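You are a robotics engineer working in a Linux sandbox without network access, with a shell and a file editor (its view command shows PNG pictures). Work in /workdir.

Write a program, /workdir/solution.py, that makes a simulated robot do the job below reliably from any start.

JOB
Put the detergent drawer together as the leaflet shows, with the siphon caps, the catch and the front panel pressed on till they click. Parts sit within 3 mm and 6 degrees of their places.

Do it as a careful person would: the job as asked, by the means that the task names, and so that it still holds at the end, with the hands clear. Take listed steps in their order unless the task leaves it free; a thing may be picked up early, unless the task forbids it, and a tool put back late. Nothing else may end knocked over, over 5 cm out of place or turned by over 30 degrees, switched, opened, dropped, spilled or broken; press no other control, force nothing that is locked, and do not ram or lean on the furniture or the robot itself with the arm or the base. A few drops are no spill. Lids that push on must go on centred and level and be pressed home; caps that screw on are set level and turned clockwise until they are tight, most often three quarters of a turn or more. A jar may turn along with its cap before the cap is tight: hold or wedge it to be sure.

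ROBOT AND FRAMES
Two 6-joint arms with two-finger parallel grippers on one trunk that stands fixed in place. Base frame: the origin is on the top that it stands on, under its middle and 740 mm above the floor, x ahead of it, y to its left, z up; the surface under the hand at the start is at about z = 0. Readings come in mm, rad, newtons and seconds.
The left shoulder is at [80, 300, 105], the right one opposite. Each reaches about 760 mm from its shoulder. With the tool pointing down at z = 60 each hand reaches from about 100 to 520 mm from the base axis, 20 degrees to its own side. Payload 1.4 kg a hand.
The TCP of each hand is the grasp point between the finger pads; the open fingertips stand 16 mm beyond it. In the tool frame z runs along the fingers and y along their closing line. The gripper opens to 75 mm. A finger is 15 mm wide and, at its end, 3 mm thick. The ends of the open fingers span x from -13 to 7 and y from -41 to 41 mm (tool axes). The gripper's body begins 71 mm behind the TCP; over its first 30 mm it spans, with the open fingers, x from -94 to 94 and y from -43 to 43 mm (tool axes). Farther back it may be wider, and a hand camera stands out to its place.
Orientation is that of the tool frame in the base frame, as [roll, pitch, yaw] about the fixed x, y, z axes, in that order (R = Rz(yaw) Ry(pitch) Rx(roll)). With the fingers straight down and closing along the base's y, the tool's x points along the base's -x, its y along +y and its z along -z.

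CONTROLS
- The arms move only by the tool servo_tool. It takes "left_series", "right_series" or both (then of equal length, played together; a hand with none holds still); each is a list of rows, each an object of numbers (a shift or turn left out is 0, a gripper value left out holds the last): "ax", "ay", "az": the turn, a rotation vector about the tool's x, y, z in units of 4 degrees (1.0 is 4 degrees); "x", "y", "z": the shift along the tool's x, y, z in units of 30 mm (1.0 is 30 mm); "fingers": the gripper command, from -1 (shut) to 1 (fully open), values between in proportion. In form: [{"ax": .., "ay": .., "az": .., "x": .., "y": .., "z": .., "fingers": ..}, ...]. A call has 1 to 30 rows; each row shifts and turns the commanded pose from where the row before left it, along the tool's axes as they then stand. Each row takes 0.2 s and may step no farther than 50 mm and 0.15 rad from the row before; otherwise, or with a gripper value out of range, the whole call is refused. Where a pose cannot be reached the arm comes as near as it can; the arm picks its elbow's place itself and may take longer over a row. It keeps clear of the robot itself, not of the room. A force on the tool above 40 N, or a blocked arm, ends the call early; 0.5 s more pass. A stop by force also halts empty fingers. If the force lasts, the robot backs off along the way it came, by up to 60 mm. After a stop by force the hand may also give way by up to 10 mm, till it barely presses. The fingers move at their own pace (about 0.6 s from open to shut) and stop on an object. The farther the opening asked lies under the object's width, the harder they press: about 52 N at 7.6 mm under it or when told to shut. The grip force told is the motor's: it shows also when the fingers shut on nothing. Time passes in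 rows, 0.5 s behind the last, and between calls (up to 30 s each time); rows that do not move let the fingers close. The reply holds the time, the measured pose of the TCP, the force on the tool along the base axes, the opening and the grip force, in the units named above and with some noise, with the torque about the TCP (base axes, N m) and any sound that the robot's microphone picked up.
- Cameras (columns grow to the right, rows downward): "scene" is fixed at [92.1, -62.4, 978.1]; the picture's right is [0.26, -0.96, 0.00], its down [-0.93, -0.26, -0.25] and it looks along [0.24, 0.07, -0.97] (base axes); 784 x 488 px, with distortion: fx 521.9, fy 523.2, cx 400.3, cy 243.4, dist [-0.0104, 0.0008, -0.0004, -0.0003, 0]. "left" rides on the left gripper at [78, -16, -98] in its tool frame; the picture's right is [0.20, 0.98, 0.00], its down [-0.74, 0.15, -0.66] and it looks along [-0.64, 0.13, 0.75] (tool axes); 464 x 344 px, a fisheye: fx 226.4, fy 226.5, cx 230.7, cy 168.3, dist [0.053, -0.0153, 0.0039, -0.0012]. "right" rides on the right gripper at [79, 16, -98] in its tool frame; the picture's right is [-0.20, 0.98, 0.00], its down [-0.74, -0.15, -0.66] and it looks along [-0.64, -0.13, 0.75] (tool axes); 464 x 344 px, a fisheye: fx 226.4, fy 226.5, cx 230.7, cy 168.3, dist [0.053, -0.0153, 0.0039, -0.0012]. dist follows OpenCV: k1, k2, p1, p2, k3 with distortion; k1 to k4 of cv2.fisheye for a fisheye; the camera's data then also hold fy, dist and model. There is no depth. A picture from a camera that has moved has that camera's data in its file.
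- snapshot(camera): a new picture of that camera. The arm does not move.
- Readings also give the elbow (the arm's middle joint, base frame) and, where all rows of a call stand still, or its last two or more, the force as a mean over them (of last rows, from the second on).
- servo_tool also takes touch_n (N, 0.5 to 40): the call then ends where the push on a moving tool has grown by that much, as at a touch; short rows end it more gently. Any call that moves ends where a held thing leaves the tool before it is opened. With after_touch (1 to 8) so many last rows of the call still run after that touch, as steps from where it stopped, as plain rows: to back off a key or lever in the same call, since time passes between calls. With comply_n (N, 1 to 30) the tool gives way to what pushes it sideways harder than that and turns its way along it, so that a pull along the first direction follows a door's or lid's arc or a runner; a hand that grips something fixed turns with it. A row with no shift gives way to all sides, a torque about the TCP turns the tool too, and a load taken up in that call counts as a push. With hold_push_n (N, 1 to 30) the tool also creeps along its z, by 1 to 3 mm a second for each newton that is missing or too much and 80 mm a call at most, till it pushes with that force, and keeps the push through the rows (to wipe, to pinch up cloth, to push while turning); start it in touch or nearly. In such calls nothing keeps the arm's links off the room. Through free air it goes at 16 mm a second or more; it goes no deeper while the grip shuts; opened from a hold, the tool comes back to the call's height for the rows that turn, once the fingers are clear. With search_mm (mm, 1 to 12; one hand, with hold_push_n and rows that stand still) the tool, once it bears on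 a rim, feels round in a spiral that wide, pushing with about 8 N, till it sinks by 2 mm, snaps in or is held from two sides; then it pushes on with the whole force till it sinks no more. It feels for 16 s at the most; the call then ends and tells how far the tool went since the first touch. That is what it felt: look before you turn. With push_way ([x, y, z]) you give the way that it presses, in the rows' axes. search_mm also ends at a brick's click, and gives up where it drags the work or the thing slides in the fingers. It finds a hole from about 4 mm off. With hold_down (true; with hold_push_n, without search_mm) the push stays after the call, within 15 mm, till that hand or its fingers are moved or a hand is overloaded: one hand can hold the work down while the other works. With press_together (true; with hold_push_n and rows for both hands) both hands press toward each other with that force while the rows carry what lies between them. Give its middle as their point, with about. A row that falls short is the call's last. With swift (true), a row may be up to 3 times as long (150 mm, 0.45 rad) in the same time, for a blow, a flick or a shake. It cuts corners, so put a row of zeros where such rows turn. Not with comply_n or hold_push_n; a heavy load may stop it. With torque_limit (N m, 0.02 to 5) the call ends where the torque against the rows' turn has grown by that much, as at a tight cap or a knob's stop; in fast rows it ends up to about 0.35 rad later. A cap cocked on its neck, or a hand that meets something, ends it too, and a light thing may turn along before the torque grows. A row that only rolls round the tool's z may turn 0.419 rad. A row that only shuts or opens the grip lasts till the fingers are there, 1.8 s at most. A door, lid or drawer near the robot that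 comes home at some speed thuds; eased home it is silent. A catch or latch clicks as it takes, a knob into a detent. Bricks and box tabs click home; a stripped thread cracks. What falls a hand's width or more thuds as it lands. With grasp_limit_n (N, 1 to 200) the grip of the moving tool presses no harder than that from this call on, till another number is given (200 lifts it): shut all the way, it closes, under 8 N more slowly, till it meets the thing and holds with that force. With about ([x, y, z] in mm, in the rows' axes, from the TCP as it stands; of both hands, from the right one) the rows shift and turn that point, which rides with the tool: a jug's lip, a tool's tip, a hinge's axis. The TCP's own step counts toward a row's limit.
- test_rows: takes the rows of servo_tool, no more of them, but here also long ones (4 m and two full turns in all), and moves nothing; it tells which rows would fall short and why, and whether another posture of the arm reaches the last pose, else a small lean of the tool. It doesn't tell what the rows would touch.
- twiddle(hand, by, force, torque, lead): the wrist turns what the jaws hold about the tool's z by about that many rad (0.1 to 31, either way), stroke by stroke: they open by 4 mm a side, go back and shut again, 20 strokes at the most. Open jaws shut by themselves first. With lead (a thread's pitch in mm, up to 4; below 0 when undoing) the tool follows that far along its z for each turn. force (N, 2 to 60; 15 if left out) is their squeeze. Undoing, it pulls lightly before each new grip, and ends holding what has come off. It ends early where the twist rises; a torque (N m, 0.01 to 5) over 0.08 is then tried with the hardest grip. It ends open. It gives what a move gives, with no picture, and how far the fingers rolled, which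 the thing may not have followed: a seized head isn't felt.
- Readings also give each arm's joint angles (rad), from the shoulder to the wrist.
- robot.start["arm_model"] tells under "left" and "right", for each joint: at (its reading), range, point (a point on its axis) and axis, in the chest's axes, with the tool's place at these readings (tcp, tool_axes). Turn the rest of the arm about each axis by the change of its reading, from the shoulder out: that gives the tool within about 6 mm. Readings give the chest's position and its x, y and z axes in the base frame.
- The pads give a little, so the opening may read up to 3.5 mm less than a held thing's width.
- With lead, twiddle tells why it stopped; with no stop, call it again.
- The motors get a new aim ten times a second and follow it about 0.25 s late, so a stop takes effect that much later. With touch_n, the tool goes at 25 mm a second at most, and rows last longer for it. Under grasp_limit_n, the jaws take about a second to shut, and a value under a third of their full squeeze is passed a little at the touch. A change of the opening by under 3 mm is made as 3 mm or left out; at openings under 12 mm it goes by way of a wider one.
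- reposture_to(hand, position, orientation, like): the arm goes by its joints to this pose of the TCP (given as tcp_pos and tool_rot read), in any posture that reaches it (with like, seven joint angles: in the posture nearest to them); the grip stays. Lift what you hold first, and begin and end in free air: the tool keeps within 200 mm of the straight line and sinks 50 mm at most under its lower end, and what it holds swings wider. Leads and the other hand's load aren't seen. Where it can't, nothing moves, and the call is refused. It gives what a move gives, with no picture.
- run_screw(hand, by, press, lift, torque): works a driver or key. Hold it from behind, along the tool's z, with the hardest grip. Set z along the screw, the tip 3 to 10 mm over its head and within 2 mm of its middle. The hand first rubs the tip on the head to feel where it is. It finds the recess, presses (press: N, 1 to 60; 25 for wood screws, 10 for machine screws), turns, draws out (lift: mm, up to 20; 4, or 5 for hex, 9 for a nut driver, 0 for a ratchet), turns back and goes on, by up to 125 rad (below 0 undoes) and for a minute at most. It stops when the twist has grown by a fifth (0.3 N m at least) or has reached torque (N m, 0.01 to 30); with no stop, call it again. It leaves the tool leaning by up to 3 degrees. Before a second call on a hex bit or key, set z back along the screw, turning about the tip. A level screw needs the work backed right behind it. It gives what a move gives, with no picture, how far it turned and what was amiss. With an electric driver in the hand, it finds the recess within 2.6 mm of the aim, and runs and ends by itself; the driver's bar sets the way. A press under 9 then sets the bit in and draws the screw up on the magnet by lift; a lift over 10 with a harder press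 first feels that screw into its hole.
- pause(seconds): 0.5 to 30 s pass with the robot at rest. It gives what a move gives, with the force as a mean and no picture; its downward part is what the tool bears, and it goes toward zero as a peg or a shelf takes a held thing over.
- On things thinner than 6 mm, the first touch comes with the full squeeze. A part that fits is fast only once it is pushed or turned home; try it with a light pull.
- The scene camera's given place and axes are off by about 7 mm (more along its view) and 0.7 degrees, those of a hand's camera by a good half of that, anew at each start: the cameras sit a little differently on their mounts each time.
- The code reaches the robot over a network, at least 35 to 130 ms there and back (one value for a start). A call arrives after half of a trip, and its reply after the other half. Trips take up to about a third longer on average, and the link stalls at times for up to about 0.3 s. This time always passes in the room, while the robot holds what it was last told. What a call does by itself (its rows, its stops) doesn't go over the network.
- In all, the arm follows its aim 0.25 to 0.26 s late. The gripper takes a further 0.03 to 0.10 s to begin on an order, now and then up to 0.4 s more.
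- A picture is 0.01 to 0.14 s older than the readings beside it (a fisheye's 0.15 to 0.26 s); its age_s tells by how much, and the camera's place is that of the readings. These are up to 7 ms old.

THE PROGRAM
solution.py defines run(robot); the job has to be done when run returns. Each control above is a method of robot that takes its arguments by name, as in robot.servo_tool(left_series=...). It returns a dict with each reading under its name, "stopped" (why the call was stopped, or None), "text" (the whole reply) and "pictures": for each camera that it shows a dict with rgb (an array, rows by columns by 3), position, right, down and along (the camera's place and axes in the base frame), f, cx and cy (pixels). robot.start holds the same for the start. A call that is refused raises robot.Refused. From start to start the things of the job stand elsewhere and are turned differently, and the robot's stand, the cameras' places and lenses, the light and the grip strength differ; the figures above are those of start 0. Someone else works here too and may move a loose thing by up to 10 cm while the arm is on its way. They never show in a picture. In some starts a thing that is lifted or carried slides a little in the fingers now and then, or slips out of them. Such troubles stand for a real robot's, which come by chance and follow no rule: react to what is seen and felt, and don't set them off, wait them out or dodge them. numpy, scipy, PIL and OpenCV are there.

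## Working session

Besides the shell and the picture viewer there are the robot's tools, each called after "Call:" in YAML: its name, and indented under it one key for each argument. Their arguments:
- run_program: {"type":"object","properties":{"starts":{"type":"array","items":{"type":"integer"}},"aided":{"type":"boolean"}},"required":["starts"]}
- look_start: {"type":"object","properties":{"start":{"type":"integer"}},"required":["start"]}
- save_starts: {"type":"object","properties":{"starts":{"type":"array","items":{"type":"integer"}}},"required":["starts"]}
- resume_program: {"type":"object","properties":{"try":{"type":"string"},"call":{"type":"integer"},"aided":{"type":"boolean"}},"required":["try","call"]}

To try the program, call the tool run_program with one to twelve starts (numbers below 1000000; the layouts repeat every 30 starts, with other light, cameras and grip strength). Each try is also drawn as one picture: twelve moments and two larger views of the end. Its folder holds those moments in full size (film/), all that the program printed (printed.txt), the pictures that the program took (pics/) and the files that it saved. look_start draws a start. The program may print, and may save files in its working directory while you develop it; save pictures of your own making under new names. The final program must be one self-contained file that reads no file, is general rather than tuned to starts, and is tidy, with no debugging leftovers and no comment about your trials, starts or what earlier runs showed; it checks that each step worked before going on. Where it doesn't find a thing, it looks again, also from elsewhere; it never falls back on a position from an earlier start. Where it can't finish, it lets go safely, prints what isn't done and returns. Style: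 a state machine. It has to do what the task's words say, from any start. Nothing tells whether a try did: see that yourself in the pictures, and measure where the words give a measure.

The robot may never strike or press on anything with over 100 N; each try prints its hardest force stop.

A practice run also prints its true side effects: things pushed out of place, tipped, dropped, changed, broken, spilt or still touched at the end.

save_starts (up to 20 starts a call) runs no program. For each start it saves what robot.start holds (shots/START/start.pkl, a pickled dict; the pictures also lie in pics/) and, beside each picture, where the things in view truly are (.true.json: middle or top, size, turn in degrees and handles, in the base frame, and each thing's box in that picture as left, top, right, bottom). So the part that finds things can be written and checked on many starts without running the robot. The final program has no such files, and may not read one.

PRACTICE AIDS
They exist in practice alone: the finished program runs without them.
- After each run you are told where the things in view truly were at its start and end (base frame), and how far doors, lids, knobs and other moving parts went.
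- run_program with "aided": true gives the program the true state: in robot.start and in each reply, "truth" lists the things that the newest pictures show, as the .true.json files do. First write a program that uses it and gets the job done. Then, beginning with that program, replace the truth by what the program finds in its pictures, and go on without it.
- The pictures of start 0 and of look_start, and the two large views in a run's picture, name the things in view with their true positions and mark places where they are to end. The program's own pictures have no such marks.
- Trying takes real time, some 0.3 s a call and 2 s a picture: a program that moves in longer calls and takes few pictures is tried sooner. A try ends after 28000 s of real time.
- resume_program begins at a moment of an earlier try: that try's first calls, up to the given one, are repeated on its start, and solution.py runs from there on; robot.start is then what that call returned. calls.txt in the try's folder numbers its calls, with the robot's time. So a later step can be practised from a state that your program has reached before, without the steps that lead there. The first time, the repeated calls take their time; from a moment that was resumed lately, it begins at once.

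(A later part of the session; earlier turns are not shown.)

```bash
cd /workdir; ls src; wc -l src/*.py; cat src/g_plan.py
```

```text
a_geom.py
b_arm.py
c_parts.py
d_vision.py
e_motion.py
f_belief.py
g_plan.py
h_job.py
   160 src/a_geom.py
   162 src/b_arm.py
    89 src/c_parts.py
   311 src/d_vision.py
   135 src/e_motion.py
   557 src/f_belief.py
   332 src/g_plan.py
   643 src/h_job.py
  2389 total
# ---------------------------------------------------------------- planning

TALLEST = 72.0
SWEEP, SWEEP_STROKE = 30.0, 60.0
FIXTURES = Shape([drum(0, 58, 40, 58), drum(0, 32, 900, 32)]
                 + [s for y in (-300, 300) for s in (box(10, 110, y - 50, y + 50, 0, 140), box(20, 100, y - 105, y + 105, 0, 12))], 500)
AROUND_LEAFLET = Shape([Solid([(x, y, z) for x in (-222, 222) for y, z in ((-8, 0), (136, 272), (150, 272), (200, 0))])], 500)
ANY_LEAFLET = Shape([Solid([(x, y, z) for y in (-560, 520) for x, z in ((440, 0), (580, 270), (820, 270), (820, 0))])], 500)


class Room:
    """Height map of all that stands on the table, and the place that the other arm takes."""

    CORNER, SIZE = np.array([-260, -920]), np.array([1200, 1840])

    def __init__(self, world, without=None):
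        self.world, self.maps = world, {}
        self.heights = np.zeros(self.SIZE, np.uint16)
        shapes = [(FIXTURES, np.eye(4))] + [(ANY_LEAFLET, np.eye(4))] * (not world.things["leaflet"].known)
        shapes += [(AROUND_LEAFLET if t.kind is LEAFLET else t.kind.shape, t.world()) for t in world.known(without) if not t.held()]
        for shape, T in shapes:
            for solid in shape.solids:
                self.add(solid, T)

    def add(self, solid, T):
        corners = apply(T, solid.corners)[:, :2] - self.CORNER
        low, high = (np.clip(c, 0, self.SIZE).astype(int) for c in (corners.min(0) - 1, corners.max(0) + 2))
        x, y = (np.arange(low[k], high[k], dtype=np.float32) + self.CORNER[k] + 0.5 for k in range(2))
        top, bottom = np.full((len(x), len(y)), 999, np.float32), np.full((len(x), len(y)), -99, np.float32)
        for a, b, c, d in (solid.planes @ inv(T)).astype(np.float32):
            level = (0.3 - d - a * x[:, None] - b * y) / (c if abs(c) > 1e-4 else 1e-4)
            top, bottom = (np.minimum(top, level), bottom) if c > -1e-4 else (top, np.maximum(bottom, level))
        patch = self.heights[low[0]:high[0], low[1]:high[1]]
        patch[:] = np.maximum(patch, np.where(top > bottom, top, 0).clip(0, 999))

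    def gap(self, points, radius, floor=0):
        """For each set of points, its least height above all that is within the radius."""
        cell = 1 if radius < 8 else 4
        if radius not in self.maps:
            heights = self.heights if cell == 1 else cv2.dilate(self.heights, np.ones((4, 4), np.uint8), anchor=(0, 0))[::4, ::4]
            size = 2 * (radius // cell) + 1
            self.maps[radius] = cv2.dilate(heights, cv2.getStructuringElement(cv2.MORPH_ELLIPSE, (size, size)))
        index = np.clip((points[..., :2] - self.CORNER) // cell, 0, self.SIZE // cell - 1).astype(int)
        return (points[..., 2] - np.maximum(self.maps[radius][index[..., 0], index[..., 1]], floor)).min(-1)

    def near_gap(self, arm, q, width, load=None):
        """Above zero where postures leave the few mm that slow and watched moves need."""
        T = arm.tool_at(q)
        gaps = [self.gap(apply_each(T, tip_points(width)), 2) - 1.8, self.gap(apply_each(T, body_points(arm.hand, width)), 8) - 6,
                self.gap(arm_balls(arm.hand, q + arm.error())[..., 3:, :], 48) - BALL - 4]
        return np.min(gaps + ([] if load is None else [self.gap(apply_each(T, load), 2) - 1]), axis=0)

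    def far_gap(self, arm, q, width, load=None):
        """Above zero where postures leave room for brisk moves, even if loose things have been shifted."""
        points = np.vstack([tip_points(width)[::4], body_points(arm.hand, width)] + ([] if load is None else [load]))
        return np.minimum(self.gap(apply_each(arm.tool_at(q), points), 20, TALLEST) - 14,
                          self.gap(arm_balls(arm.hand, q + arm.error())[..., 3:, :], 60, TALLEST) - BALL - 14)

    def robot_gaps(self, arm, q, margin):
        """Above zero where postures keep the hand off its own arm, the wrist in front, and the arm off the other one."""
        hand, balls = self.cloud(arm, q)
        gaps = [np.linalg.norm(hand[:, ::3, None] - balls[:, None, :9], axis=-1).min((1, 2)) - BALL - 12, own_gap(arm.hand, q) + 2,
                ((chain(arm.hand, q)[1][3] - foot(arm.hand)) * rolls(2, -SIDE[arm.hand] * q[:, 0])[..., 0]).sum(1) - 50]
        for points, radius in zip(self.cloud(arm.other, arm.other.q[None]), (5, BALL)):
            tree = cKDTree(points[0])
            gaps.append(np.minimum(tree.query(hand[:, ::3])[0].min(1), tree.query(balls)[0].min(1) - BALL) - radius - margin)
        return np.transpose(gaps)

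    def cloud(self, arm, q):
        points = [tip_points(OPEN)[::12], body_points(arm.hand, OPEN)] + [p for p in [self.world.load(arm)] if p is not None]
        return apply_each(arm.tool_at(q), np.vstack(points)), arm_balls(arm.hand, q + arm.error())


@functools.lru_cache(None)
def grasps(kind):
    """The ways to grip a kind of thing: tool poses in its frame, widths, and what speaks against each."""
    pad = np.array([(x, 0, z) for x, z in grid(np.arange(-19.5, 6, 1.5), np.arange(-7.25, 16, 1.5)) if x > -19 + 0.85 * z])
    found = []
    for axis, width, points, handicap in kind.pinches:
        closing = np.eye(3)[axis]
        hand = np.vstack([tip_points(round(width + 2)), body_points("left", round(width + 2)), body_points("right", 0)[-30:]])
        for point, side, angle in grid(points, (1, -1) if len(kind.turns) == 1 else (1,), np.arange(0, 360, 7.5 if kind is GATE else 15)):
            along = about(closing, angle) @ (-EZ if axis < 2 else EX)
            R = np.array([np.cross(side * closing, along), side * closing, along]).T
            G = pose(R, point - R @ PAD)
            touched = [pad[kind.shape.distance(apply(G, pad + s * (width / 2 - 1.2) * EY)) < 0] for s in (-1, 1)]
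            area = min(len(t) for t in touched) * 1.5 ** 2
            gap = min(kind.shape.distance(apply(G, hand)).min(), gripper(round(width + 2)).distance(apply(inv(G), kind.shape.point)).min())
            if area > 25 and gap > 0.3:
                aside = np.linalg.norm((apply(G, np.vstack(touched).mean(0)) - kind.shape.middle)[:2] * (1 - closing[:2]))
                found.append((G, round(width), handicap + 80 / min(area, 250) + 0.05 * min(aside, 40)))
    return tuple(np.array(column) for column in zip(*found))


def catches(kind, grasp, opening, up, margin):
    """Whether the open hand would catch on a thing on its way straight up from a grasp, or down to it."""
    return gripper(int(opening)).hides(-1e4 * up @ grasp[:3, :3], apply(inv(grasp), kind.shape.point[::2]), margin).any()


class Station:
    """A place where an arm takes or leaves a thing, coming straight down by the stroke."""

    def __init__(self, arm, grasp, width, cost, place, stroke):
        self.arm, self.grasp, self.width, self.place, self.stroke, self.cost = arm, grasp, width, place, stroke, cost


def station_costs(room, arm, tools, widths, strokes):
    """What speaks against each tool pose as the lower end of a stroke; endless if it can't be done."""
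    cost = np.full(len(tools), np.inf)
    i = np.flatnonzero(tools[:, 2, 2] < -0.15)
    low = arm.joints_for(tools[i])
    high = arm.joints_for(tools[i] + np.multiply.outer(strokes[i], pose(None, EZ) - np.eye(4)))
    slack = np.minimum(leeway(low), leeway(high))
    reached = (slack > 0.04) & (np.abs(high - low).max(1) < 1)
    i, low, high, slack = i[reached], low[reached], high[reached], slack[reached]
    for width in np.unique(widths[i]):
        k = np.flatnonzero(widths[i] == width)
        k = k[room.near_gap(arm, low[k], width + 8) > 0]
        own = np.minimum(own_gap(arm.hand, low[k]), own_gap(arm.hand, high[k]))
        k, own = k[own > 0], own[own > 0]
        T = tools[i[k]]
        tips = [room.gap(apply_each(T, tip_points(w)), r) for w, r in ((width + 8, 2), (min(width + 14, OPEN), 4))]
        body = room.gap(apply_each(T, body_points(arm.hand, width + 8)), 16)
        view = T[:, 2, :3] @ arm.camera.pose[:3, 2]
        cost[i[k]] = (2 * (1 + T[:, 2, 2]) + (1 + view) + 25 * np.maximum(0.25 - slack[k], 0) ** 2 * 2 + 2 * np.maximum(0.9 - low[k, 2], 0)
                      + 0.3 * np.clip(4.5 - tips[0], 0, 3) + 0.1 * np.clip(3 - tips[1], 0, 5) + 0.08 * np.clip(16 - body, 0, 10)
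                      + 0.06 * np.maximum(20 - own, 0) + 3 * np.maximum(low[k, 2] - 2.4, 0)
                      + sum(weight * np.exp(-((low[k] - q) ** 2).sum(1) / 0.3 ** 2) for q, weight in arm.shunned))
    return cost


def over_turns(room, arm, kind, places, poses, widths, stroke=None):
    """For places and grasps: the least cost among the thing's turns, the pose that has it, and the strokes."""
    turned = np.asarray(places)[:, None] @ np.array(kind.turns)
    tools = turned[:, None] @ poses[None, :, None]
    top = apply_each(turned[:, 0], kind.shape.hull.corners)[..., 2].max(-1)[:, None, None]
    lowest = apply_each(tools, FINGER_END[:2])[..., 2].min(-1)
    lowest = np.minimum(lowest - top, room.gap(apply_each(tools, tip_points(30)[::16]), 12))
    strokes = np.maximum(9 - lowest, 20) if stroke is None else np.full(tools.shape[:3], stroke)
    costs = station_costs(room, arm, tools.reshape(-1, 4, 4), np.broadcast_to(widths[:, None], strokes.shape).ravel(), strokes.ravel())
    costs, ups = costs.reshape(strokes.shape), turned[..., 2, :3].round(2)
    for up in np.unique(ups.reshape(-1, 3), axis=0):
        facing = (ups == up).all(-1)
        for k in np.flatnonzero((np.isfinite(costs) & facing[:, None]).any((0, 2))):
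            if catches(kind, poses[k], widths[k] + 8, up, 1.5):
                costs[:, k][facing] += np.inf if catches(kind, poses[k], widths[k] + 8, up, 0.2) else 0.5
    best = costs.argmin(2)
    return costs.min(2), turned[np.arange(len(turned))[:, None], best], np.take_along_axis(strokes, best[..., None], 2)[..., 0]


def off_the_table(kind, rest):
    """Zero for the grasps that can be had when a thing rests on the table like this, else endless."""
    poses, widths, _ = grasps(kind)
    turned = rest @ np.array(kind.turns)
    tools = turned[None] @ poses[:, None]
    lowest = np.minimum(apply_each(tools, tip_points(8))[..., 2].min(-1) - 2, apply_each(tools, body_points("left", 8))[..., 2].min(-1) - 6)
    above = (lowest > 0) & (tools[..., 2, 2] < -0.3)
    free = [any(not catches(kind, G, width + 8, T[2, :3], 0.2) for T in turned[i]) for G, width, i in zip(poses, widths, above)]
    return np.where(free, 0, np.inf)


def best_of_each_way(costs, poses):
    """The cheapest grasp of each direction."""
    order = np.argsort(costs)[:np.isfinite(costs).sum()]
    return order[np.unique(poses[order, :3, :3].round(2).reshape(-1, 9) + 0.0, axis=0, return_index=True)[1]]


def free_places(room, thing, rest, home, rng):
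    """Some poses in which a thing can be set down well apart from all others, with the detours to them.

    A place where it would topple onto something counts as farther away.
    """
    kind = thing.kind
    period = 360 // len(kind.turns) if rest[2, 2] > 0.9 else 360
    turned = np.array([pose(about(EZ, yaw)) @ rest for yaw in range(0, period, 15)])
    places = np.vstack([pose(None, (x, y, 0)) @ turned for x, y in grid(range(180, 461, 40), range(-520, 521, 40))])
    places = places[room.gap(apply_each(places, kind.surface), 32) > -0.5]
    detours = sum(np.linalg.norm(places[:, :2, 3] - end[:2], axis=1) for end in (thing.middle(), home[:3, 3]))
    detours += 600 * (room.gap(apply_each(places, kind.surface), round(apply(rest, kind.surface)[:, 2].max())) < -0.5)
    near = np.argsort(detours + 800 * rng.random(len(places)))[:40 if period == 15 else 200]
    return places[near], detours[near]


def plan_move(world, thing, home, stroke, rng):
    """A station to take a thing at, one to leave it at, and whether that is its home or a place for a new grip."""
    kind, room = thing.kind, Room(world, thing)
    poses, widths, flaws = grasps(kind)
    takes = [over_turns(room, arm, kind, [thing.world()], poses, widths, stroke if thing.parent else None) for arm in world.arms]
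    fits = [over_turns(room, arm, kind, [home], poses, widths, stroke) for arm in world.arms]
    take, fit = (np.array([result[0][0] for result in results]) for results in (takes, fits))
    fit += 3 * (poses[:, 2, 2] > -np.cos(35 * DEG))
    onward, stop = 1.5 * (fit + flaws), np.full(take.shape, -1)
    if (take + onward).min() > (99 if kind is GATE and thing.parent else 7):
        up, rest = thing.world()[2, 2], nearest_rest(kind, thing.world())
        rests = kind.rests[:1] if up > 0.9 else kind.rests if up < -0.9 or kind is SOFTENER else [kind.rests[0], rest]
        places, detours = (np.concatenate(c) for c in zip(*[free_places(room, thing, rest, home, rng) for rest in rests]))
        bare = [off_the_table(kind, rest) for rest in rests]
        roles = [*take] + [role + b for role in (*take, *fit, *bare) for b in bare]
        chosen = np.unique(np.concatenate([best_of_each_way(role + flaws, poses) for role in roles]))
        leaves = [over_turns(room, arm, kind, places, poses[chosen], widths[chosen]) for arm in world.arms]
        between = np.array([result[0] for result in leaves])
        for _ in range(3):
            from_place = (between + onward[:, None, chosen]).min((0, 2)) + 2 + detours / 1000
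            via = between + flaws[chosen] + from_place[:, None]
            stop[:, chosen] = np.where(via.min(1) < onward[:, chosen], via.argmin(1), stop[:, chosen])
            onward[:, chosen] = np.minimum(via.min(1), onward[:, chosen])
    a, k = np.unravel_index((take + onward).argmin(), take.shape)
    if not np.isfinite(take[a, k] + onward[a, k]):
        return None
    last = stop[a, k] < 0
    ends = [(takes[a], (0, k)), (fits[a], (0, k)) if last else (leaves[a], (stop[a, k], np.searchsorted(chosen, k)))]
    return [Station(world.arms[a], poses[k], widths[k], *(column[i] for column in result)) for result, i in ends] + [last]


def plan_set_down(world, arm, thing, grasp, width, rng):
    """A station at which an arm can stand or lay on the table what it holds with this grasp, or None."""
    kind, room = thing.kind, Room(world)
    rests = [kind.rests[0], nearest_rest(kind, thing.world())]
    places, detours = (np.concatenate(c) for c in zip(*[free_places(room, thing, rest, thing.world(), rng) for rest in rests]))
    costs, turned, strokes = (column[:, 0] for column in over_turns(room, arm, kind, places, grasp[None], np.array([width])))
    i = (costs + detours / 500).argmin()
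    return Station(arm, grasp, width, costs[i], turned[i], strokes[i]) if np.isfinite(costs[i]) else None


def pointing_down():
    """Tool poses in which the lowest point of the shut fingers lies at the origin."""
    turns = [about(EZ, yaw) @ about(EY, 180 + tilt) for yaw, tilt in grid(range(0, 360, 15), range(-40, 41, 10))]
    return np.array([pose(R, R @ (5 * np.sign(R[2, 0].round(2)) * EX - FINGER_END[:2].mean(0))) for R in turns])


def shut_costs(room, tools, stroke):
    """For each arm, what speaks against bringing its shut fingers down to each tool pose."""
    return np.array([station_costs(room, arm, tools, np.full(len(tools), -4), np.full(len(tools), stroke)) for arm in room.world.arms])


def plan_push(world, thing):
    """The arm that can best push on a thing's top with shut fingers, its tool's pose on the thing, and its point of touch."""
    top = np.r_[thing.kind.shape.middle[:2], thing.kind.shape.high[2]]
    poses = shifted(pointing_down(), top)
    costs = shut_costs(Room(world, thing), thing.world() @ poses, 20) + 6 * (1 + poses[:, 2, 2])
    a, k = np.unravel_index(costs.argmin(), costs.shape)
    return (world.arms[a], poses[k], apply(inv(poses[k]), top)) if np.isfinite(costs[a, k]) else None


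def plan_sweep(world, thing, rng):
    """The arm that can best rake a thing into the open with shut fingers, its tool's first pose beside it, and its way."""
    count, crowded, cleared = 12000, Room(world), Room(world, thing)
    points, ways = apply(thing.world(), thing.kind.surface), rolls(2, rng.uniform(0, 2 * np.pi, count))[..., 0]
    touches = (rng.choice(points, count) + thing.middle()) / 2
    touches[:, 2] = points[:, 2].min() + min(np.ptp(points[:, 2]) / 4, 9)
    paths = np.linspace(touches - rng.uniform(12, 60, (count, 1)) * ways, touches + SWEEP * ways, 6, axis=1)
    moved = points + SWEEP * ways[:, None]
    i = np.flatnonzero((crowded.gap(paths[:, :1], 7) > 0) & (cleared.gap(paths, 7) > 0) & (cleared.gap(moved, 0) > -3))[:1000].repeat(6)
    crowding = sum((cleared.gap(moved[i, :, None] * [1, 1, 0], radius) < -FLOOR).mean(1) for radius in (7, 16, 24, 40))
    tools = rng.choice(pointing_down(), (len(i), 1)).repeat(6, 1)
    tools[..., :3, 3] += paths[i]
    costs = shut_costs(crowded, tools[:, 0], SWEEP_STROKE) + sum(shut_costs(cleared, tools[:, k], 20) for k in range(1, 6)) / 5
    costs += 8 * crowding + np.abs(moved[i, :, 0].mean(1) - 320) / 20
    if not np.isfinite(costs).any():
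        return None
    a, k = np.unravel_index(costs.argmin(), costs.shape)
    return world.arms[a], inv(thing.world()) @ tools[k, 0], paths[i[k], -1] - paths[i[k], 0]


def raised(q, angle):
    return q - angle * np.eye(6)[1]


def ladder(room, arm, T, width):
    """Postures that lead up from a tool pose, straight as far as the arm can, until there is room for brisk moves."""
    steps, straight = [arm.joints_for(T)], True
    for height in (4, *range(12, 150, 12)):
        q = arm.joints_for(shifted(T, height * EZ))
        straight = straight and leeway(q) > 0.04
        steps.append(q if straight else raised(steps[-1], 0.03))
        if room.far_gap(arm, steps[-1], width, room.world.load(arm)) > 0:
            break
    return steps


def route(room, arm, goal, width, rng):
    """Joint angles that lead from the arm's posture to the goal, or None."""
    load, start = room.world.load(arm), arm.q
    ends = arm.tool_at(np.array([start, goal]))[:, :3, 3]
    allowed = min(room.near_gap(arm, np.array([start, goal]), width, load).min() - 1, 0)
    cramped = np.minimum(room.robot_gaps(arm, start[None], 40) - 4, 0)

    def free(a, b):
        q = np.linspace(a, b, int(np.abs(b - a) @ [25, 25, 20, 14, 10, 7]) + 3)[1:]
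        close = np.linalg.norm(arm.tool_at(q)[:, None, :2, 3] - ends[:, :2], axis=2).min(1) < 35
        gaps = np.where(close, room.near_gap(arm, q, width, load) - allowed, room.far_gap(arm, q, width, load))
        return (gaps > 0).all() and (room.robot_gaps(arm, q, 40 * (not close.all())) > cramped).all()

    lifts = [[raised(end, a) for a in (0, 0.1, 0.2, 0.35, 0.55) if leeway(raised(end, a)) > 0.02] for end in (start, goal)]
    ups, downs = ([q for q in lifted if free(end, q)] or [end] for lifted, end in zip(lifts, (start, goal)))
    for a, b in sorted(grid(ups, downs), key=lambda pair: -pair[0][1] - pair[1][1]):
        if free(a, b):
            return [a, b, goal]
    a, b = ups[-1], downs[-1]
    for i in range(60):
        share = rng.uniform(0.2, 1, 6) * [0, 1, 1, 1, 1, 0.5]
        first, second = (np.clip(q + share * (PARKED - q) + rng.normal(size=6) * i / 200, LOWEST + 0.1, HIGHEST - 0.1) for q in (a, b))
        if free(a, first) and free(first, second) and free(second, b):
            return [a, first, second, b, goal]
    return None


def viewpoints(room, arm, points, distances, rng, judge):
    """Postures from which an arm's camera sees these points, the best first; judge rates the ways of looking."""
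    count, target = 5000, points.mean(0)
    rays = unit(rng.normal(size=(count, 3)))
    rays[:, 2] = -np.abs(rays[:, 2])
    distance = rng.uniform(*distances, count)
    across = unit(np.cross(rays, rng.normal(size=(count, 3))))
    aside = Rotation.from_euler("xy", np.c_[rng.uniform(-26, -16, count), rng.uniform(-22, 22, count)], degrees=True)
    cameras = np.tile(np.eye(4), (count, 1, 1))
    cameras[:, :3, :3] = np.stack([across, np.cross(rays, across), rays], -1) @ aside.as_matrix()
    cameras[:, :3, 3] = target - rays * distance[:, None]
    q = arm.joints_for(cameras @ inv(arm.camera.pose))
    costs = judge(rays) + distance / 200 + 0.1 * np.abs(q - arm.q).max(1)
    i = np.flatnonzero(leeway(q) > 0.15)
    i = i[room.far_gap(arm, q[i], OPEN) > 0]
    i = i[np.argsort(costs[i])]
    i = i[(room.robot_gaps(arm, q[i], 60) > 0).all(1)][:30]
    screens = arm.other.screens(3) + [(t.kind.shape, t.world(), -0.3) for t in room.world.known()]
    for k in i:
        hidden = np.any([shape.hides(apply(inv(T), cameras[k, :3, 3]), apply(inv(T), points), margin)
                         for shape, T, margin in screens], axis=0)
        costs[k] += 5 * hidden.mean()
    return [(costs[k], q[k]) for k in i[np.argsort(costs[i])][:4]]
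```

```bash
cd /workdir; cat src/h_job.py
```

```text
# ---------------------------------------------------------------- the job

class Step:
    """A part, what it goes into, its place there, how high above that it first may bump, and over what way it may."""

    def __init__(self, part, host, home, entry, clicks=False, throat=0):
        self.part, self.host, self.home, self.clicks = part, host, pose(None, home), clicks
        self.entry, self.inside = entry, entry - throat


STEPS = [Step("panel", "drawer", (0, -120.8, 0), RIM, True),
         Step("catch", "drawer", (36.45, 92.2, 34), RIM - 34, True),
         Step("gate", "drawer", (-29.5, 65.3, FLOOR), RIM - FLOOR),
         Step("basket", "drawer", (-29.5, -76.5, FLOOR), RIM - FLOOR),
         Step("bleach cup", "drawer", (36.5, 26.7, FLOOR), RIM - FLOOR),
         Step("softener cup", "drawer", (36.5, -61.5, FLOOR), RIM - FLOOR),
         Step("first cap", "bleach cup", (0, 0, 4.5), 41.5, True, 13.5),
         Step("second cap", "softener cup", (0, 0, 4.5), 41.5, True, 13.5)]

OVER_OWN_SIDE = np.array([-0.70, -0.25, 1.95, 1.2, 0.7, 1.8])
OVER_MIDDLE = np.array([0.63, 0, 1.4, 1.3, 1.32, 1.45])
ASIDE = PARKED - 0.6 * np.eye(6)[0]
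HOVER = 4.0
SPARE = 14.0  # mm that a loose part may slide down its seat alone where the hand can't go all the way
PRESS_IN_GRIP, PRESS_LIGHTLY = 26, 12  # N
PRESS_WITH_TIPS = (35, 40, 45)  # N, for one push after the other
MOST_PLANS, MOST_TAPS, MOST_PUSHES, MOST_HALTS = 20, 12, len(PRESS_WITH_TIPS), 30

# The way of the panel's lower hook: outward, backward and upward from its place, the panel's tilt and its swing. It comes
# down beside the drawer's plate, nudges that from the front, slips in behind it, and takes the drawer along till both fit.
HOOKING = [(12, -4, RIM + HOVER, 8, 0), (12, -4, 33, 8, 0), (12, 2, 33, 8, 0), (1.5, 5, 33, 8, 0), (-7, 9, 33, 8, 2),
           (-9.5, 11, 35, 0, 2.8), (-9.5, 11, 22, 0, 2.8)]


class Job:
    """The state machine: each state is a method that returns the next one."""

    def __init__(self, robot):
        self.world, self.rng = World(robot), np.random.default_rng(0)
        self.steps, self.undone = list(STEPS), []
        self.step = self.part = self.host = self.arm = self.helper = self.halted = self.interrupted = self.berth = None
        self.plans = self.taps = self.pushes = self.halts = 0

    def run(self):
        state = self.survey
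        while state and self.halts < MOST_HALTS + 10:
            try:
                state = state()
            except Exception as trouble:
                print("halted:", trouble)
                self.halted = trouble.arm if isinstance(trouble, Halted) else self.arm or self.world.arms[0]
                self.interrupted, self.halts = state, self.halts + 1
                state = self.recover if self.halts < MOST_HALTS else self.abandon
        for name in self.undone + [step.part for step in self.steps]:
            print("not done:", name)

    # -- moves that the states share

    def travel(self, arm, goal, width=None):
        """Takes an arm to a posture, over all that is in the way; false if there is no way."""
        if not arm.aim_known:
            arm.reset_aim()
        path = route(Room(self.world), arm, goal, OPEN if self.world.load(arm) is None else round(arm.width), self.rng)
        if path is not None:
            arm.follow(path, width, 6)
        return path is not None

    def park(self, arm):
        """Takes an arm out of the way; true if it has moved."""
        return np.abs(arm.q - ASIDE).max() > 0.1 and self.travel(arm, ASIDE, 0)

    def go_over(self, tool, width):
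        """Takes the working hand high above a tool pose; false if there is no way."""
        arm, held = self.arm, self.part.held()
        self.park(arm.other)
        return self.travel(arm, ladder(Room(self.world), arm, tool, width)[-1], None if held else width)

    def descend(self, tool, width):
        """Comes down briskly from high above a tool pose."""
        above = ladder(Room(self.world), self.arm, tool, width)
        self.arm.follow(above[::-2] + above[:1], None if self.part.held() else width, 1)

    def rise(self, arm):
        arm.follow(ladder(Room(self.world), arm, arm.tool.world(), round(arm.width))[1:])

    def shun(self, tool, weight=3):
        """Makes later plans keep away from the posture for a tool pose."""
        self.arm.shunned.append((self.arm.joints_for(tool), weight))

    def view(self, arms, points, distances=(200, 300), judge=lambda rays: rays[:, 2]):
        """Brings the camera of one of these arms to see the points; returns that arm, or None."""
        room = Room(self.world)
        views = [(cost, q, arm) for arm in arms for cost, q in viewpoints(room, arm, points, distances, self.rng, judge)]
        viewer = next((arm for _, q, arm in sorted(views, key=lambda view: view[0]) if self.travel(arm, q, 0)), None)
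        if viewer is None and len(arms) > 1 and any([self.park(arm) for arm in arms]):
            return self.view(arms, points, distances, judge)
        return viewer

    def look_closely(self, thing):
        self.world.look(self.view(self.world.arms, apply(thing.world(), thing.kind.surface)))

    def around(self, point):
        return [t for t in self.world.things.values() if t is self.part or np.linalg.norm((t.middle() - point)[:2]) < 150 + t.kind.shape.radius]

    def come_down(self, goal, height, watched, tolerance, helper=None):
        """Brings the tool to this height over its goal, looking and correcting; false if the goal moves or is missed."""
        arm, first = self.arm, goal()
        run_up = arm.run_up(shifted(first, height * EZ))
        for extra in (2.5 * (arm.gain > 0.7), 0, 0, 0):
            arm.approach(arm.joints_for(shifted(goal(), (height + extra) * EZ)), run_up)
            for camera in (arm, helper) if helper else (arm,):
                self.world.look(camera, watched)
            if not self.part.known or np.linalg.norm(goal()[:3, 3] - first[:3, 3]) > 12 or self.part.held() and not self.holds():
                return False
            if self.beside(goal()) < tolerance:
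                return True
        return self.beside(goal()) < 3

    def beside(self, goal):
        """How far the fingertips, or the foot of what they hold, are from being straight over their goal."""
        corners = self.part.kind.shape.hull.corners
        points = apply(self.part.pose, corners[corners[:, 2] < 1]) if self.part.held() else tip_points(20)[::8]
        return np.linalg.norm((apply(self.arm.tool.world(), points) - apply(goal, points))[:, :2], axis=1).max()

    def glide(self, start, end, pace):
        """Moves the tool along the line between two poses, by so many mm a row."""
        move = offset(inv(start) @ end)
        shares = np.linspace(0, 1, int(np.linalg.norm(move * [1, 1, 1, 120, 120, 120]) / pace) + 2)[1:]
        self.arm.glide(self.arm.joints_for(np.array([start @ nudge(move * share) for share in shares])))

    def sink(self, goal, height, pace):
        """Lowers the tool to this height over its goal; returns the height that it gets to."""
        self.glide(shifted(goal, self.height_over(goal) * EZ), shifted(goal, height * EZ), pace)
        return self.height_over(goal)

    def height_over(self, goal):
        return apply(self.arm.tool.world(), PAD)[2] - apply(goal, PAD)[2]

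    def bear_down(self, point, most):
        """Pushes straight down with this point of the tool, harder and harder up to so many newtons, until it clicks."""
        arm = self.arm
        rest, tool = arm.aim, arm.tool.world()
        per_newton = arm.bending(point, -tool[2, :3]) + 0.1 * (arm.joints_for(shifted(tool, -EZ)) - arm.q)
        force = 0
        while force < most and not arm.clicked:
            force, before = min(max(force + 4.5, 8), most), force
            arm.play([rest + f * per_newton for f in ((before + force) / 2, force)])
        arm.play([rest + f * per_newton for f in np.linspace(force, 0, 4)[1:]])

    def opening(self, tool):
        """The widest useful opening that fits at a tool pose, or None."""
        room, q, place = Room(self.world, self.part), self.arm.joints_for(tool), self.part.world()
        gaps = {width: room.near_gap(self.arm, q, width) for width in np.minimum(self.width + np.array([20, 14, 10, 7]), OPEN)
                if width < self.width + 8 or not catches(self.part.kind, inv(place) @ tool, width, place[2, :3], 1.5)}
        return next((width for width, gap in gaps.items() if gap > min(max(gaps.values()) - 0.1, 0) and gap > -2), None)

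    def holds(self):
        return self.arm.width > max(self.width - 5.5, 0.8)

    def place(self):
        """Where the part is to be left."""
        return self.host.world() @ self.seat if self.final else self.leave.place

    def tool_at_part(self):
        return self.part.world() @ self.grasp

    def tool_at_place(self):
        return self.place() @ inv(self.part.pose)

    def tool_hooking(self, outward, backward, upward, tilt, swing):
        """The tool's pose for a point on the way of the panel's lower hook."""
        hook = pose(None, (72 * self.side, 0, 0))
        moved = pose(about(EZ, -swing * self.side) @ about(EY, tilt * self.side), (outward * self.side, backward, upward))
        return self.place() @ hook @ moved @ inv(hook) @ inv(self.part.pose)

    def room_at(self, tool):
        """Above zero if the arm can have this tool pose with what it holds."""
        arm, q = self.arm, self.arm.joints_for(tool)
        return min(100 * leeway(q), Room(self.world).near_gap(arm, q, round(arm.width)) + 3, own_gap(arm.hand, q) + 3)

    def can_leave(self):
        """Whether the arm can leave the part at its place. On the table, the planned tool pose serves if need be."""
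        if not self.final and self.room_at(self.tool_at_place()) <= 0:
            place = self.leave.place @ self.leave.grasp @ self.part.pose
            self.leave.place = shifted(place, max(-apply(place, self.part.kind.surface)[:, 2].min(), 0) * EZ)
            self.leave.grasp = inv(self.part.pose)
        return self.room_at(shifted(self.tool_at_place(), self.spare * self.final * EZ)) > 0

    def misfit(self):
        """How far the part is beside and above its seat, and by how many degrees it is turned."""
        error = offset(inv(self.host.world() @ self.seat) @ self.part.world())
        return np.linalg.norm(error[:2]), error[2], np.linalg.norm(error[3:5] if self.part.kind is CAP else error[3:]) / DEG

    def drop_into_seat(self):
        """Takes the part to be in its seat, anywhere between its last height and the bottom."""
        half = max(self.misfit()[1], 0) / 2 * (not self.arm.clicked)
        self.part.put(self.host, shifted(self.seat, half * EZ), spread([1.5, 1.5, 1.5 + half], 2))
        self.part.look = 0

    # -- the states

    def survey(self):
        """Looks over the table from both hands and from above."""
        world = self.world
        for arm in world.arms:
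            world.see_fingers(arm)
        for arm in world.arms:
            arm.follow([raised(arm.q, arm.q[1] + 0.25), OVER_OWN_SIDE], 0)
        for camera in (None, *world.arms):
            world.look(camera)
        for arm in world.arms:
            arm.follow([OVER_MIDDLE])
            world.look(arm)
            arm.follow([ASIDE])
        world.look()
        return self.search

    def search(self):
        """Looks from elsewhere for what is missing, and from close by at what has been seen only once."""
        world = self.world
        wanted = [self.part] if self.part else list(world.things.values())
        spots = np.array(grid((420, 160), (-150, 150, -450, 450), [20])) + self.rng.normal(size=(8, 3)) * [30, 30, 0]
        if self.part:
            spots = np.vstack([self.part.middle() * [1, 1, 0] + 20 * EZ] * 2 + [spots])
            spots = spots[np.argsort(np.linalg.norm(spots - spots[0], axis=1))]
            for arm in world.arms:
                self.park(arm)
            world.look()
        for spot in spots:
            for thing in wanted:
                if thing.known and not thing.confirmed:
                    self.look_closely(thing)
                    thing.known = world.seen(thing)
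            if all(thing.known and thing.confirmed for thing in wanted):
                break
            world.look(self.view(world.arms, spot[None], (280, 380)))
        return self.plan if self.part else self.next_step

    def next_step(self):
        if not self.steps:
            return self.finish
        self.step, self.plans = self.steps[0], 0
        self.part, self.host = self.world.things[self.step.part], self.world.things[self.step.host]
        for arm in self.world.arms:
            arm.shunned = []
        return self.plan if self.host.known and (self.host.fitted or self.host is self.world.drawer) else self.give_up

    def give_up(self):
        self.undone.append(self.steps.pop(0).part)
        return self.next_step

    def plan(self):
        """Chooses the arm and the grip, and whether the part has to be set down for a new grip."""
        part = self.part
        if part.known and not part.oriented:
            return self.find_ribs if part.kind is CATCH else self.find_front
        self.plans += 1 if part.known else 3
        if self.plans > MOST_PLANS:
            return self.give_up
        if not part.known:
            return self.search
        for self.spare in (0,) if self.step.clicks else (0, SPARE):
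            home = shifted(self.step.home, self.spare * EZ)
            plan = plan_move(self.world, part, self.host.world() @ home, self.host.kind.shape.high[2] - home[2, 3] + 12, self.rng)
            if plan:
                break
        else:
            return self.inspect if part.parent or self.plans % 2 else self.sweep
        self.take, self.leave, self.final = plan
        self.arm, self.grasp, self.width = self.take.arm, self.take.grasp, self.take.width
        self.seat, self.helper = shifted(inv(self.host.world()) @ self.leave.place, -self.spare * EZ), None
        self.taps = self.pushes = 0
        part.turn_over(inv(part.world()) @ self.take.place)
        return self.reach

    def inspect(self):
        """Has a closer look at the part and at what stands round it."""
        self.look_closely(self.part)
        return self.plan

    def sweep(self):
        """Rakes a part that is too hemmed in for a grip out into the open."""
        world, part = self.world, self.part
        plan = plan_sweep(world, part, self.rng)
        if plan is None:
            return self.inspect
        self.arm, self.grasp, way = plan
        goal = self.tool_at_part
        if self.go_over(goal(), 0):
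            self.descend(shifted(goal(), (SWEEP_STROKE + 6) * EZ), 0)
            if self.come_down(goal, SWEEP_STROKE, [part], 2) and self.sink(goal(), 0, 5) < 5:
                self.glide(goal(), shifted(goal(), way - 2 * EZ), 4)
                part.lay(shifted(part.world(), SWEEP * unit(way)), 8, 15, part.perched())
                part.handled = True
< truncated lines 295-319 >
...e:
            scores += [0.8 * ((part.world() @ way)[2, 2] < -0.9) for way in ways]
        if scores.argmax():
            part.lay(part.world() @ ways[scores.argmax()], 1.5, 2, part.perched())
        part.oriented = True
        return self.plan

    def find_front(self):
        """Finds out which side of the panel is its front."""
        world, part = self.world, self.part
        rays_used = np.zeros((1, 3))
        for _ in range(4):
            T = part.world()
            arm = self.view(world.arms, apply(T, part.kind.surface), (190, 280),
                            lambda rays: (rays @ rays_used.T > 0.9).sum(1) + 3 * np.abs(np.abs(rays @ T[:3, 1]) - 0.7) + np.abs(rays @ T[:3, 0]))
            world.look(arm, [part])
            if not part.known or part.oriented:
                return self.plan
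            rays_used = np.vstack([rays_used, unit(part.middle() - world.camera.world()[:3, 3])])
            if world.face(part):
                break
        part.oriented = True
        return self.plan

    def reach(self):
        """Goes over the part and makes sure that it is still there."""
        world, part = self.world, self.part
        before = part.world()
        if not self.go_over(before @ self.grasp, OPEN):
            self.shun(before @ self.grasp)
            return self.plan
        world.look(self.arm, self.around(part.middle()))
        if not world.seen(part):
            self.shun(before @ self.grasp, 0.7)
            return self.inspect
        return self.straddle if part.oriented and apart(part.kind, before, part.world()) < 12 else self.plan

    def straddle(self):
        """Comes down with a finger on either side of the part."""
        world, arm, part, goal = self.world, self.arm, self.part, self.tool_at_part
        width = self.opening(goal())
        if width is None:
            self.shun(goal())
            return self.plan
        self.descend(shifted(goal(), (self.take.stroke + 6) * EZ), width)
        height = 0.3
        for tolerance in (2.5, 2.5, 4):
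            if not (self.come_down(goal, self.take.stroke - 2, [part], 1.6) and part.oriented):
                return self.back_off
            self.sink(goal(), height, 5)
            world.look(arm, [part])
            if 1.2 < self.height_over(goal()) < 6:
                arm.creep(arm.joints_for(shifted(arm.tool.world(), -self.height_over(goal()) * EZ)))
            if abs(self.height_over(goal())) < tolerance and self.beside(goal()) < tolerance:
                return self.grip
            height += np.clip(-self.height_over(goal()), 0, 6)
            part.unsettle(1, 2)
            self.sink(goal(), self.take.stroke, 8)
        self.shun(goal())
        return self.back_off

    def grip(self):
        """Shuts the fingers on the part and lifts it."""
        arm, width = self.arm, self.arm.width
        arm.fingers(max(self.width - 8, 0))
        if self.holds() and -3.8 < arm.width - self.width < 2.2:
            self.world.pinch(self.part, arm, self.grasp)
            self.rise(arm)
            return self.carry
        arm.fingers(width)
        self.shun(self.tool_at_part())
        self.part.unsettle(3, 5)
        return self.back_off

    def back_off(self):
        """Draws the empty hand up and looks at the part anew; unless that fits well, without regard to where it was."""
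        world, part = self.world, self.part
        self.rise(self.arm)
        world.look(self.arm, [part])
        if world.seen(part) and part.score < 0.85 and not part.parent:
            world.seek(part)
        return self.plan

    def carry(self):
        """Takes the part over its place, and sees whether it can still be left there."""
        world, arm, part = self.world, self.arm, self.part
        world.look(arm, [part])
        if self.holds() and self.can_leave() and self.go_over(self.tool_at_place(), round(arm.width)):
            before = self.tool_at_place()
            part.unsettle(0.5, 1)
            world.look(arm, self.around(self.place()[:3, 3]))
            if self.final and not world.seen(world.drawer) and not world.seen(self.host):
                world.look(None, [])
            free = self.final or Room(world).gap(apply(self.place(), part.kind.surface), 7) > -1
            if self.holds() and free and self.can_leave():
                if np.linalg.norm(self.tool_at_place()[:3, 3] - before[:3, 3]) > 15:
                    return self.carry
                return self.watch if self.final else self.set_down
        return self.put_away if self.holds() else self.lose

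    def put_away(self):
        """Gives up the place that was planned for the part in the hand, and finds it one on the table."""
        self.shun(self.tool_at_place())
        self.plans, self.final = self.plans + 1, False
        stations = (plan_set_down(self.world, self.arm, self.part, grasp, self.width, self.rng) for grasp in (inv(self.part.pose), self.grasp))
        station = next(filter(None, stations), None)
        if station is None or self.plans > 2 * MOST_PLANS:
            return self.lower_here
        self.leave = station
        return self.carry

    def lower_here(self):
        """Lowers the part onto whatever is below it."""
        arm = self.arm
        gap = Room(self.world).gap(apply(arm.tool.world(), np.vstack([self.world.load(arm), tip_points(OPEN)])), 2)
        self.sink(shifted(arm.tool.world(), -gap * EZ), 0, 5)
        return self.release

    def set_down(self):
        """Stands or lays the part on the table, unless it meets something on the way."""
        self.descend(shifted(self.tool_at_place(), 20 * EZ), round(self.arm.width))
        self.come_down(self.tool_at_place, 9, [self.part], 3)
        if not self.holds():
            return self.lose
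        if self.sink(self.tool_at_place(), -2, 2.5) > 6 and self.taps < MOST_TAPS:
            self.taps += 3
            return self.start_over
        return self.release

    def watch(self):
        """Comes down near the seat, and has the other hand's camera watch from the side."""
        world, arm, part = self.world, self.arm, self.part
        self.descend(shifted(self.tool_at_place(), (self.step.entry + 16) * EZ), round(arm.width))
        own = unit((part.middle() - arm.camera.world()[:3, 3]) * [1, 1, 0])
        points = apply(shifted(part.world(), -12 * EZ), part.kind.surface)
        self.helper = self.view([arm.other], points, (200, 330), lambda rays: 2 * (rays @ own) ** 2 + 2 * (rays[:, 2] + 0.6) ** 2)
        if self.helper:
            world.look(self.helper, [part, self.host])
        return self.hook if part.kind is PANEL else self.enter

    def enter(self):
        """Lines the part up and tries its seat lightly; each time a little farther off the aim."""
        aside = about(EZ, 137.5 * self.taps)[:, 0] * 0.55 * np.sqrt(max(self.taps - 1, 0))

        def goal():
            return shifted(self.tool_at_place(), aside)

        if not self.come_down(goal, self.step.entry + HOVER, [self.part, self.host], 0.9, self.helper):
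            return self.start_over
        if self.sink(goal(), self.step.inside - 8, 2.5) < self.step.inside - 2.2:
            return self.lower
        self.taps += 1
        self.world.drawer.unsettle(0.5, 0.3)
        self.part.unsettle(0.3, 0.7)
        return self.enter if self.taps % 4 and self.taps < MOST_TAPS else self.start_over

    def hook(self):
        """Hooks the panel over one end of the drawer's plate, levels it over the other end, and draws the drawer back."""
        world, arm, drawer, rooms = self.world, self.arm, self.world.drawer, {}
        self.taps += 3
        self.berth = drawer.world() if self.berth is None else self.berth
        for self.side in (1, -1):
            low = self.tool_hooking(*HOOKING[1])
            corner = apply(low @ self.part.pose, grid([85 * self.side], (-20, 10), [0]))
            rooms[self.side] = min(self.room_at(low), Room(world, drawer).gap(corner, 7), 10) + self.rng.random()
        self.side = max(rooms, key=rooms.get)
        self.glide(arm.tool.world(), shifted(self.tool_hooking(*HOOKING[0]), 10 * EZ), 8)
        if not self.come_down(lambda: self.tool_hooking(*HOOKING[0]), 0, [self.part], 1.5, self.helper):
            return self.start_over
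        way = [self.tool_hooking(*point) for point in HOOKING]
        for start, end in zip(way, way[1:]):
            self.glide(start, end, 2.5)
            if self.height_over(way[1]) > 9:
                return self.start_over
        hooked = self.height_over(way[-1]) < 6
        if hooked:
            if self.room_at(self.berth @ inv(drawer.pose) @ self.tool_at_place()) > 0:
                drawer.pose = self.berth
            self.glide(way[-1], self.tool_hooking(0, 0, 18, 0, 0), 3)
        else:
            drawer.pose = drawer.pose @ nudge([-7 * self.side, 9, 0, 0, 0, 0])
        drawer.unsettle(4, 2)
        world.look(arm, [self.part])
        return self.lower if hooked else self.start_over

    def start_over(self):
        """Lifts the part clear for another try at its seat, or at another place on the table."""
        if not self.holds():
            return self.lose
        self.taps += 1
        self.world.drawer.unsettle(2, 1)
        self.part.unsettle(1, 2)
        self.rise(self.arm)
        return self.carry if self.final and self.taps < MOST_TAPS else self.put_away

    def lower(self):
        """Slides the part down its seat."""
        tool = self.arm.tool.world()
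        height = self.sink(shifted(tool, -self.height_over(self.tool_at_place()) * EZ), self.spare or -3, 3)
        if not self.holds() or height > self.spare + min(12, self.step.entry / 3):
            self.taps += 2
            return self.start_over
        return self.press if self.step.clicks else self.release

    def press(self):
        """Presses the part home, no harder than the grip holds."""
        self.bear_down(PAD, PRESS_IN_GRIP)
        return self.release

    def release(self):
        """Lets go and draws the hand up."""
        world, arm, part = self.world, self.arm, self.part
        arm.relax()
        if self.final:
            world.drawer.unsettle(1.5, 0.7)
            world.look(arm, [part])
            self.drop_into_seat()
        else:
            part.lay(part.world(), 3, 4)
        tool, place = arm.tool.world(), part.world()
        arm.fingers(self.opening(tool) or self.width + 8)
        if not self.final and catches(part.kind, inv(place) @ tool, arm.width, place[2, :3], 2):
            self.glide(tool, tool @ pose(None, -12 * EZ), 4)
        self.rise(arm)
        world.drawer.unsettle(0.5, 0.3)
        world.look(arm, [part])
        return self.check if self.final else self.plan

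    def check(self):
        """Sees whether the part sits where it belongs; what has clicked does."""
        world, part, camera = self.world, self.part, self.helper
        if self.arm.clicked and self.step.clicks:
            return self.accept
        rays_used = np.zeros((1, 3))
        for _ in range(3):
            camera = camera or self.view(world.arms, apply(part.world(), part.kind.surface), (170, 280),
                                         lambda rays: (rays @ rays_used.T > 0.85).sum(1) + 3 * np.abs(rays[:, 2] + 0.6))
            world.look(camera, [part])
            rays_used, camera = np.vstack([rays_used, unit(part.middle() - world.camera.world()[:3, 3])]), None
            beside, above, turned = self.misfit()
            lined_up = part.look > 0 and beside < 3.5 and turned < 5.5
            if lined_up and abs(above) < 2.5 and world.belief.cov[part.rows, part.rows][2, 2] < 1.2:
                break
        if not part.look or beside > 8:
            return self.lose
        if lined_up and (2.5 < above < 14 or self.step.clicks and above < 14) and self.pushes < MOST_PUSHES:
            return self.push
        if not lined_up or above > 2.5:
            return self.plan
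        if self.step.clicks:
            print("no click was heard from the", part.name)
        return self.accept

    def push(self):
        """Pushes on the part's top with shut fingers."""
        world, part = self.world, self.part
        self.pushes += 1
        plan = plan_push(world, part)
        if plan is None:
            return self.check
        self.arm, self.grasp, tip = plan
        self.arm.clicked, self.helper, goal = False, None, self.tool_at_part
        if self.go_over(goal(), 0):
            self.descend(shifted(goal(), 16 * EZ), 0)
            if self.come_down(goal, 7, [part], 1.5):
                self.sink(goal(), -2, 2.5)
                self.bear_down(tip, PRESS_WITH_TIPS[self.pushes - 1] if self.step.clicks else PRESS_LIGHTLY)
                self.arm.relax()
                self.drop_into_seat()
            self.rise(self.arm)
            world.drawer.unsettle(0.5, 0.3)
        return self.check

    def accept(self):
        """The step is done."""
        self.part.put(self.host, self.seat, spread([0.7, 0.7, 0.3], [0.4, 0.4, 1]))
        self.part.fitted = True
        self.steps.pop(0)
        return self.next_step

    def lose(self):
        """The part has left the fingers, or isn't where it was left."""
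        part = self.part
        over_seat = part.held() and self.final and self.misfit()[0] < 5 and self.misfit()[1] < self.step.entry
        if over_seat:
            self.drop_into_seat()
        else:
            part.move_to(None)
            part.known = False
        self.rise(self.arm)
        return self.check if over_seat else self.search

    def recover(self):
        """After a halt: gets clear, with the part unless it is in place, and avoids that posture from now on."""
        arm, part = self.halted, self.part
        arm.shunned.append((arm.q, 3))
        if part and part.parent is arm.tool:
            placing = self.interrupted in (self.lower, self.press, self.release, self.set_down, self.lower_here)
            if self.holds() and placing and (arm.clicked or self.height_over(self.tool_at_place()) < 6):
                return self.release
            self.taps += 2
            return self.start_over
        if arm.squeeze > 10 and arm.width > 1.5:
            arm.fingers(arm.width + 8)
        self.rise(arm)
        if not part or not self.steps:
            return self.search if self.steps else self.finish
        if part.held():
            return self.start_over
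        return self.check if part.parent is self.host and self.interrupted not in (self.reach, self.straddle, self.grip) else self.inspect

    def abandon(self):
        """After too many halts: leaves the remaining steps, and has the part in the hand put away."""
        self.undone += [step.part for step in self.steps[1:]]
        del self.steps[1:]
        self.plans, self.taps, self.pushes = max(self.plans, MOST_PLANS), MOST_TAPS, MOST_PUSHES
        return self.recover

    def finish(self):
        for arm in self.world.arms:
            self.park(arm)


def run(robot):
    Job(robot).run()
```

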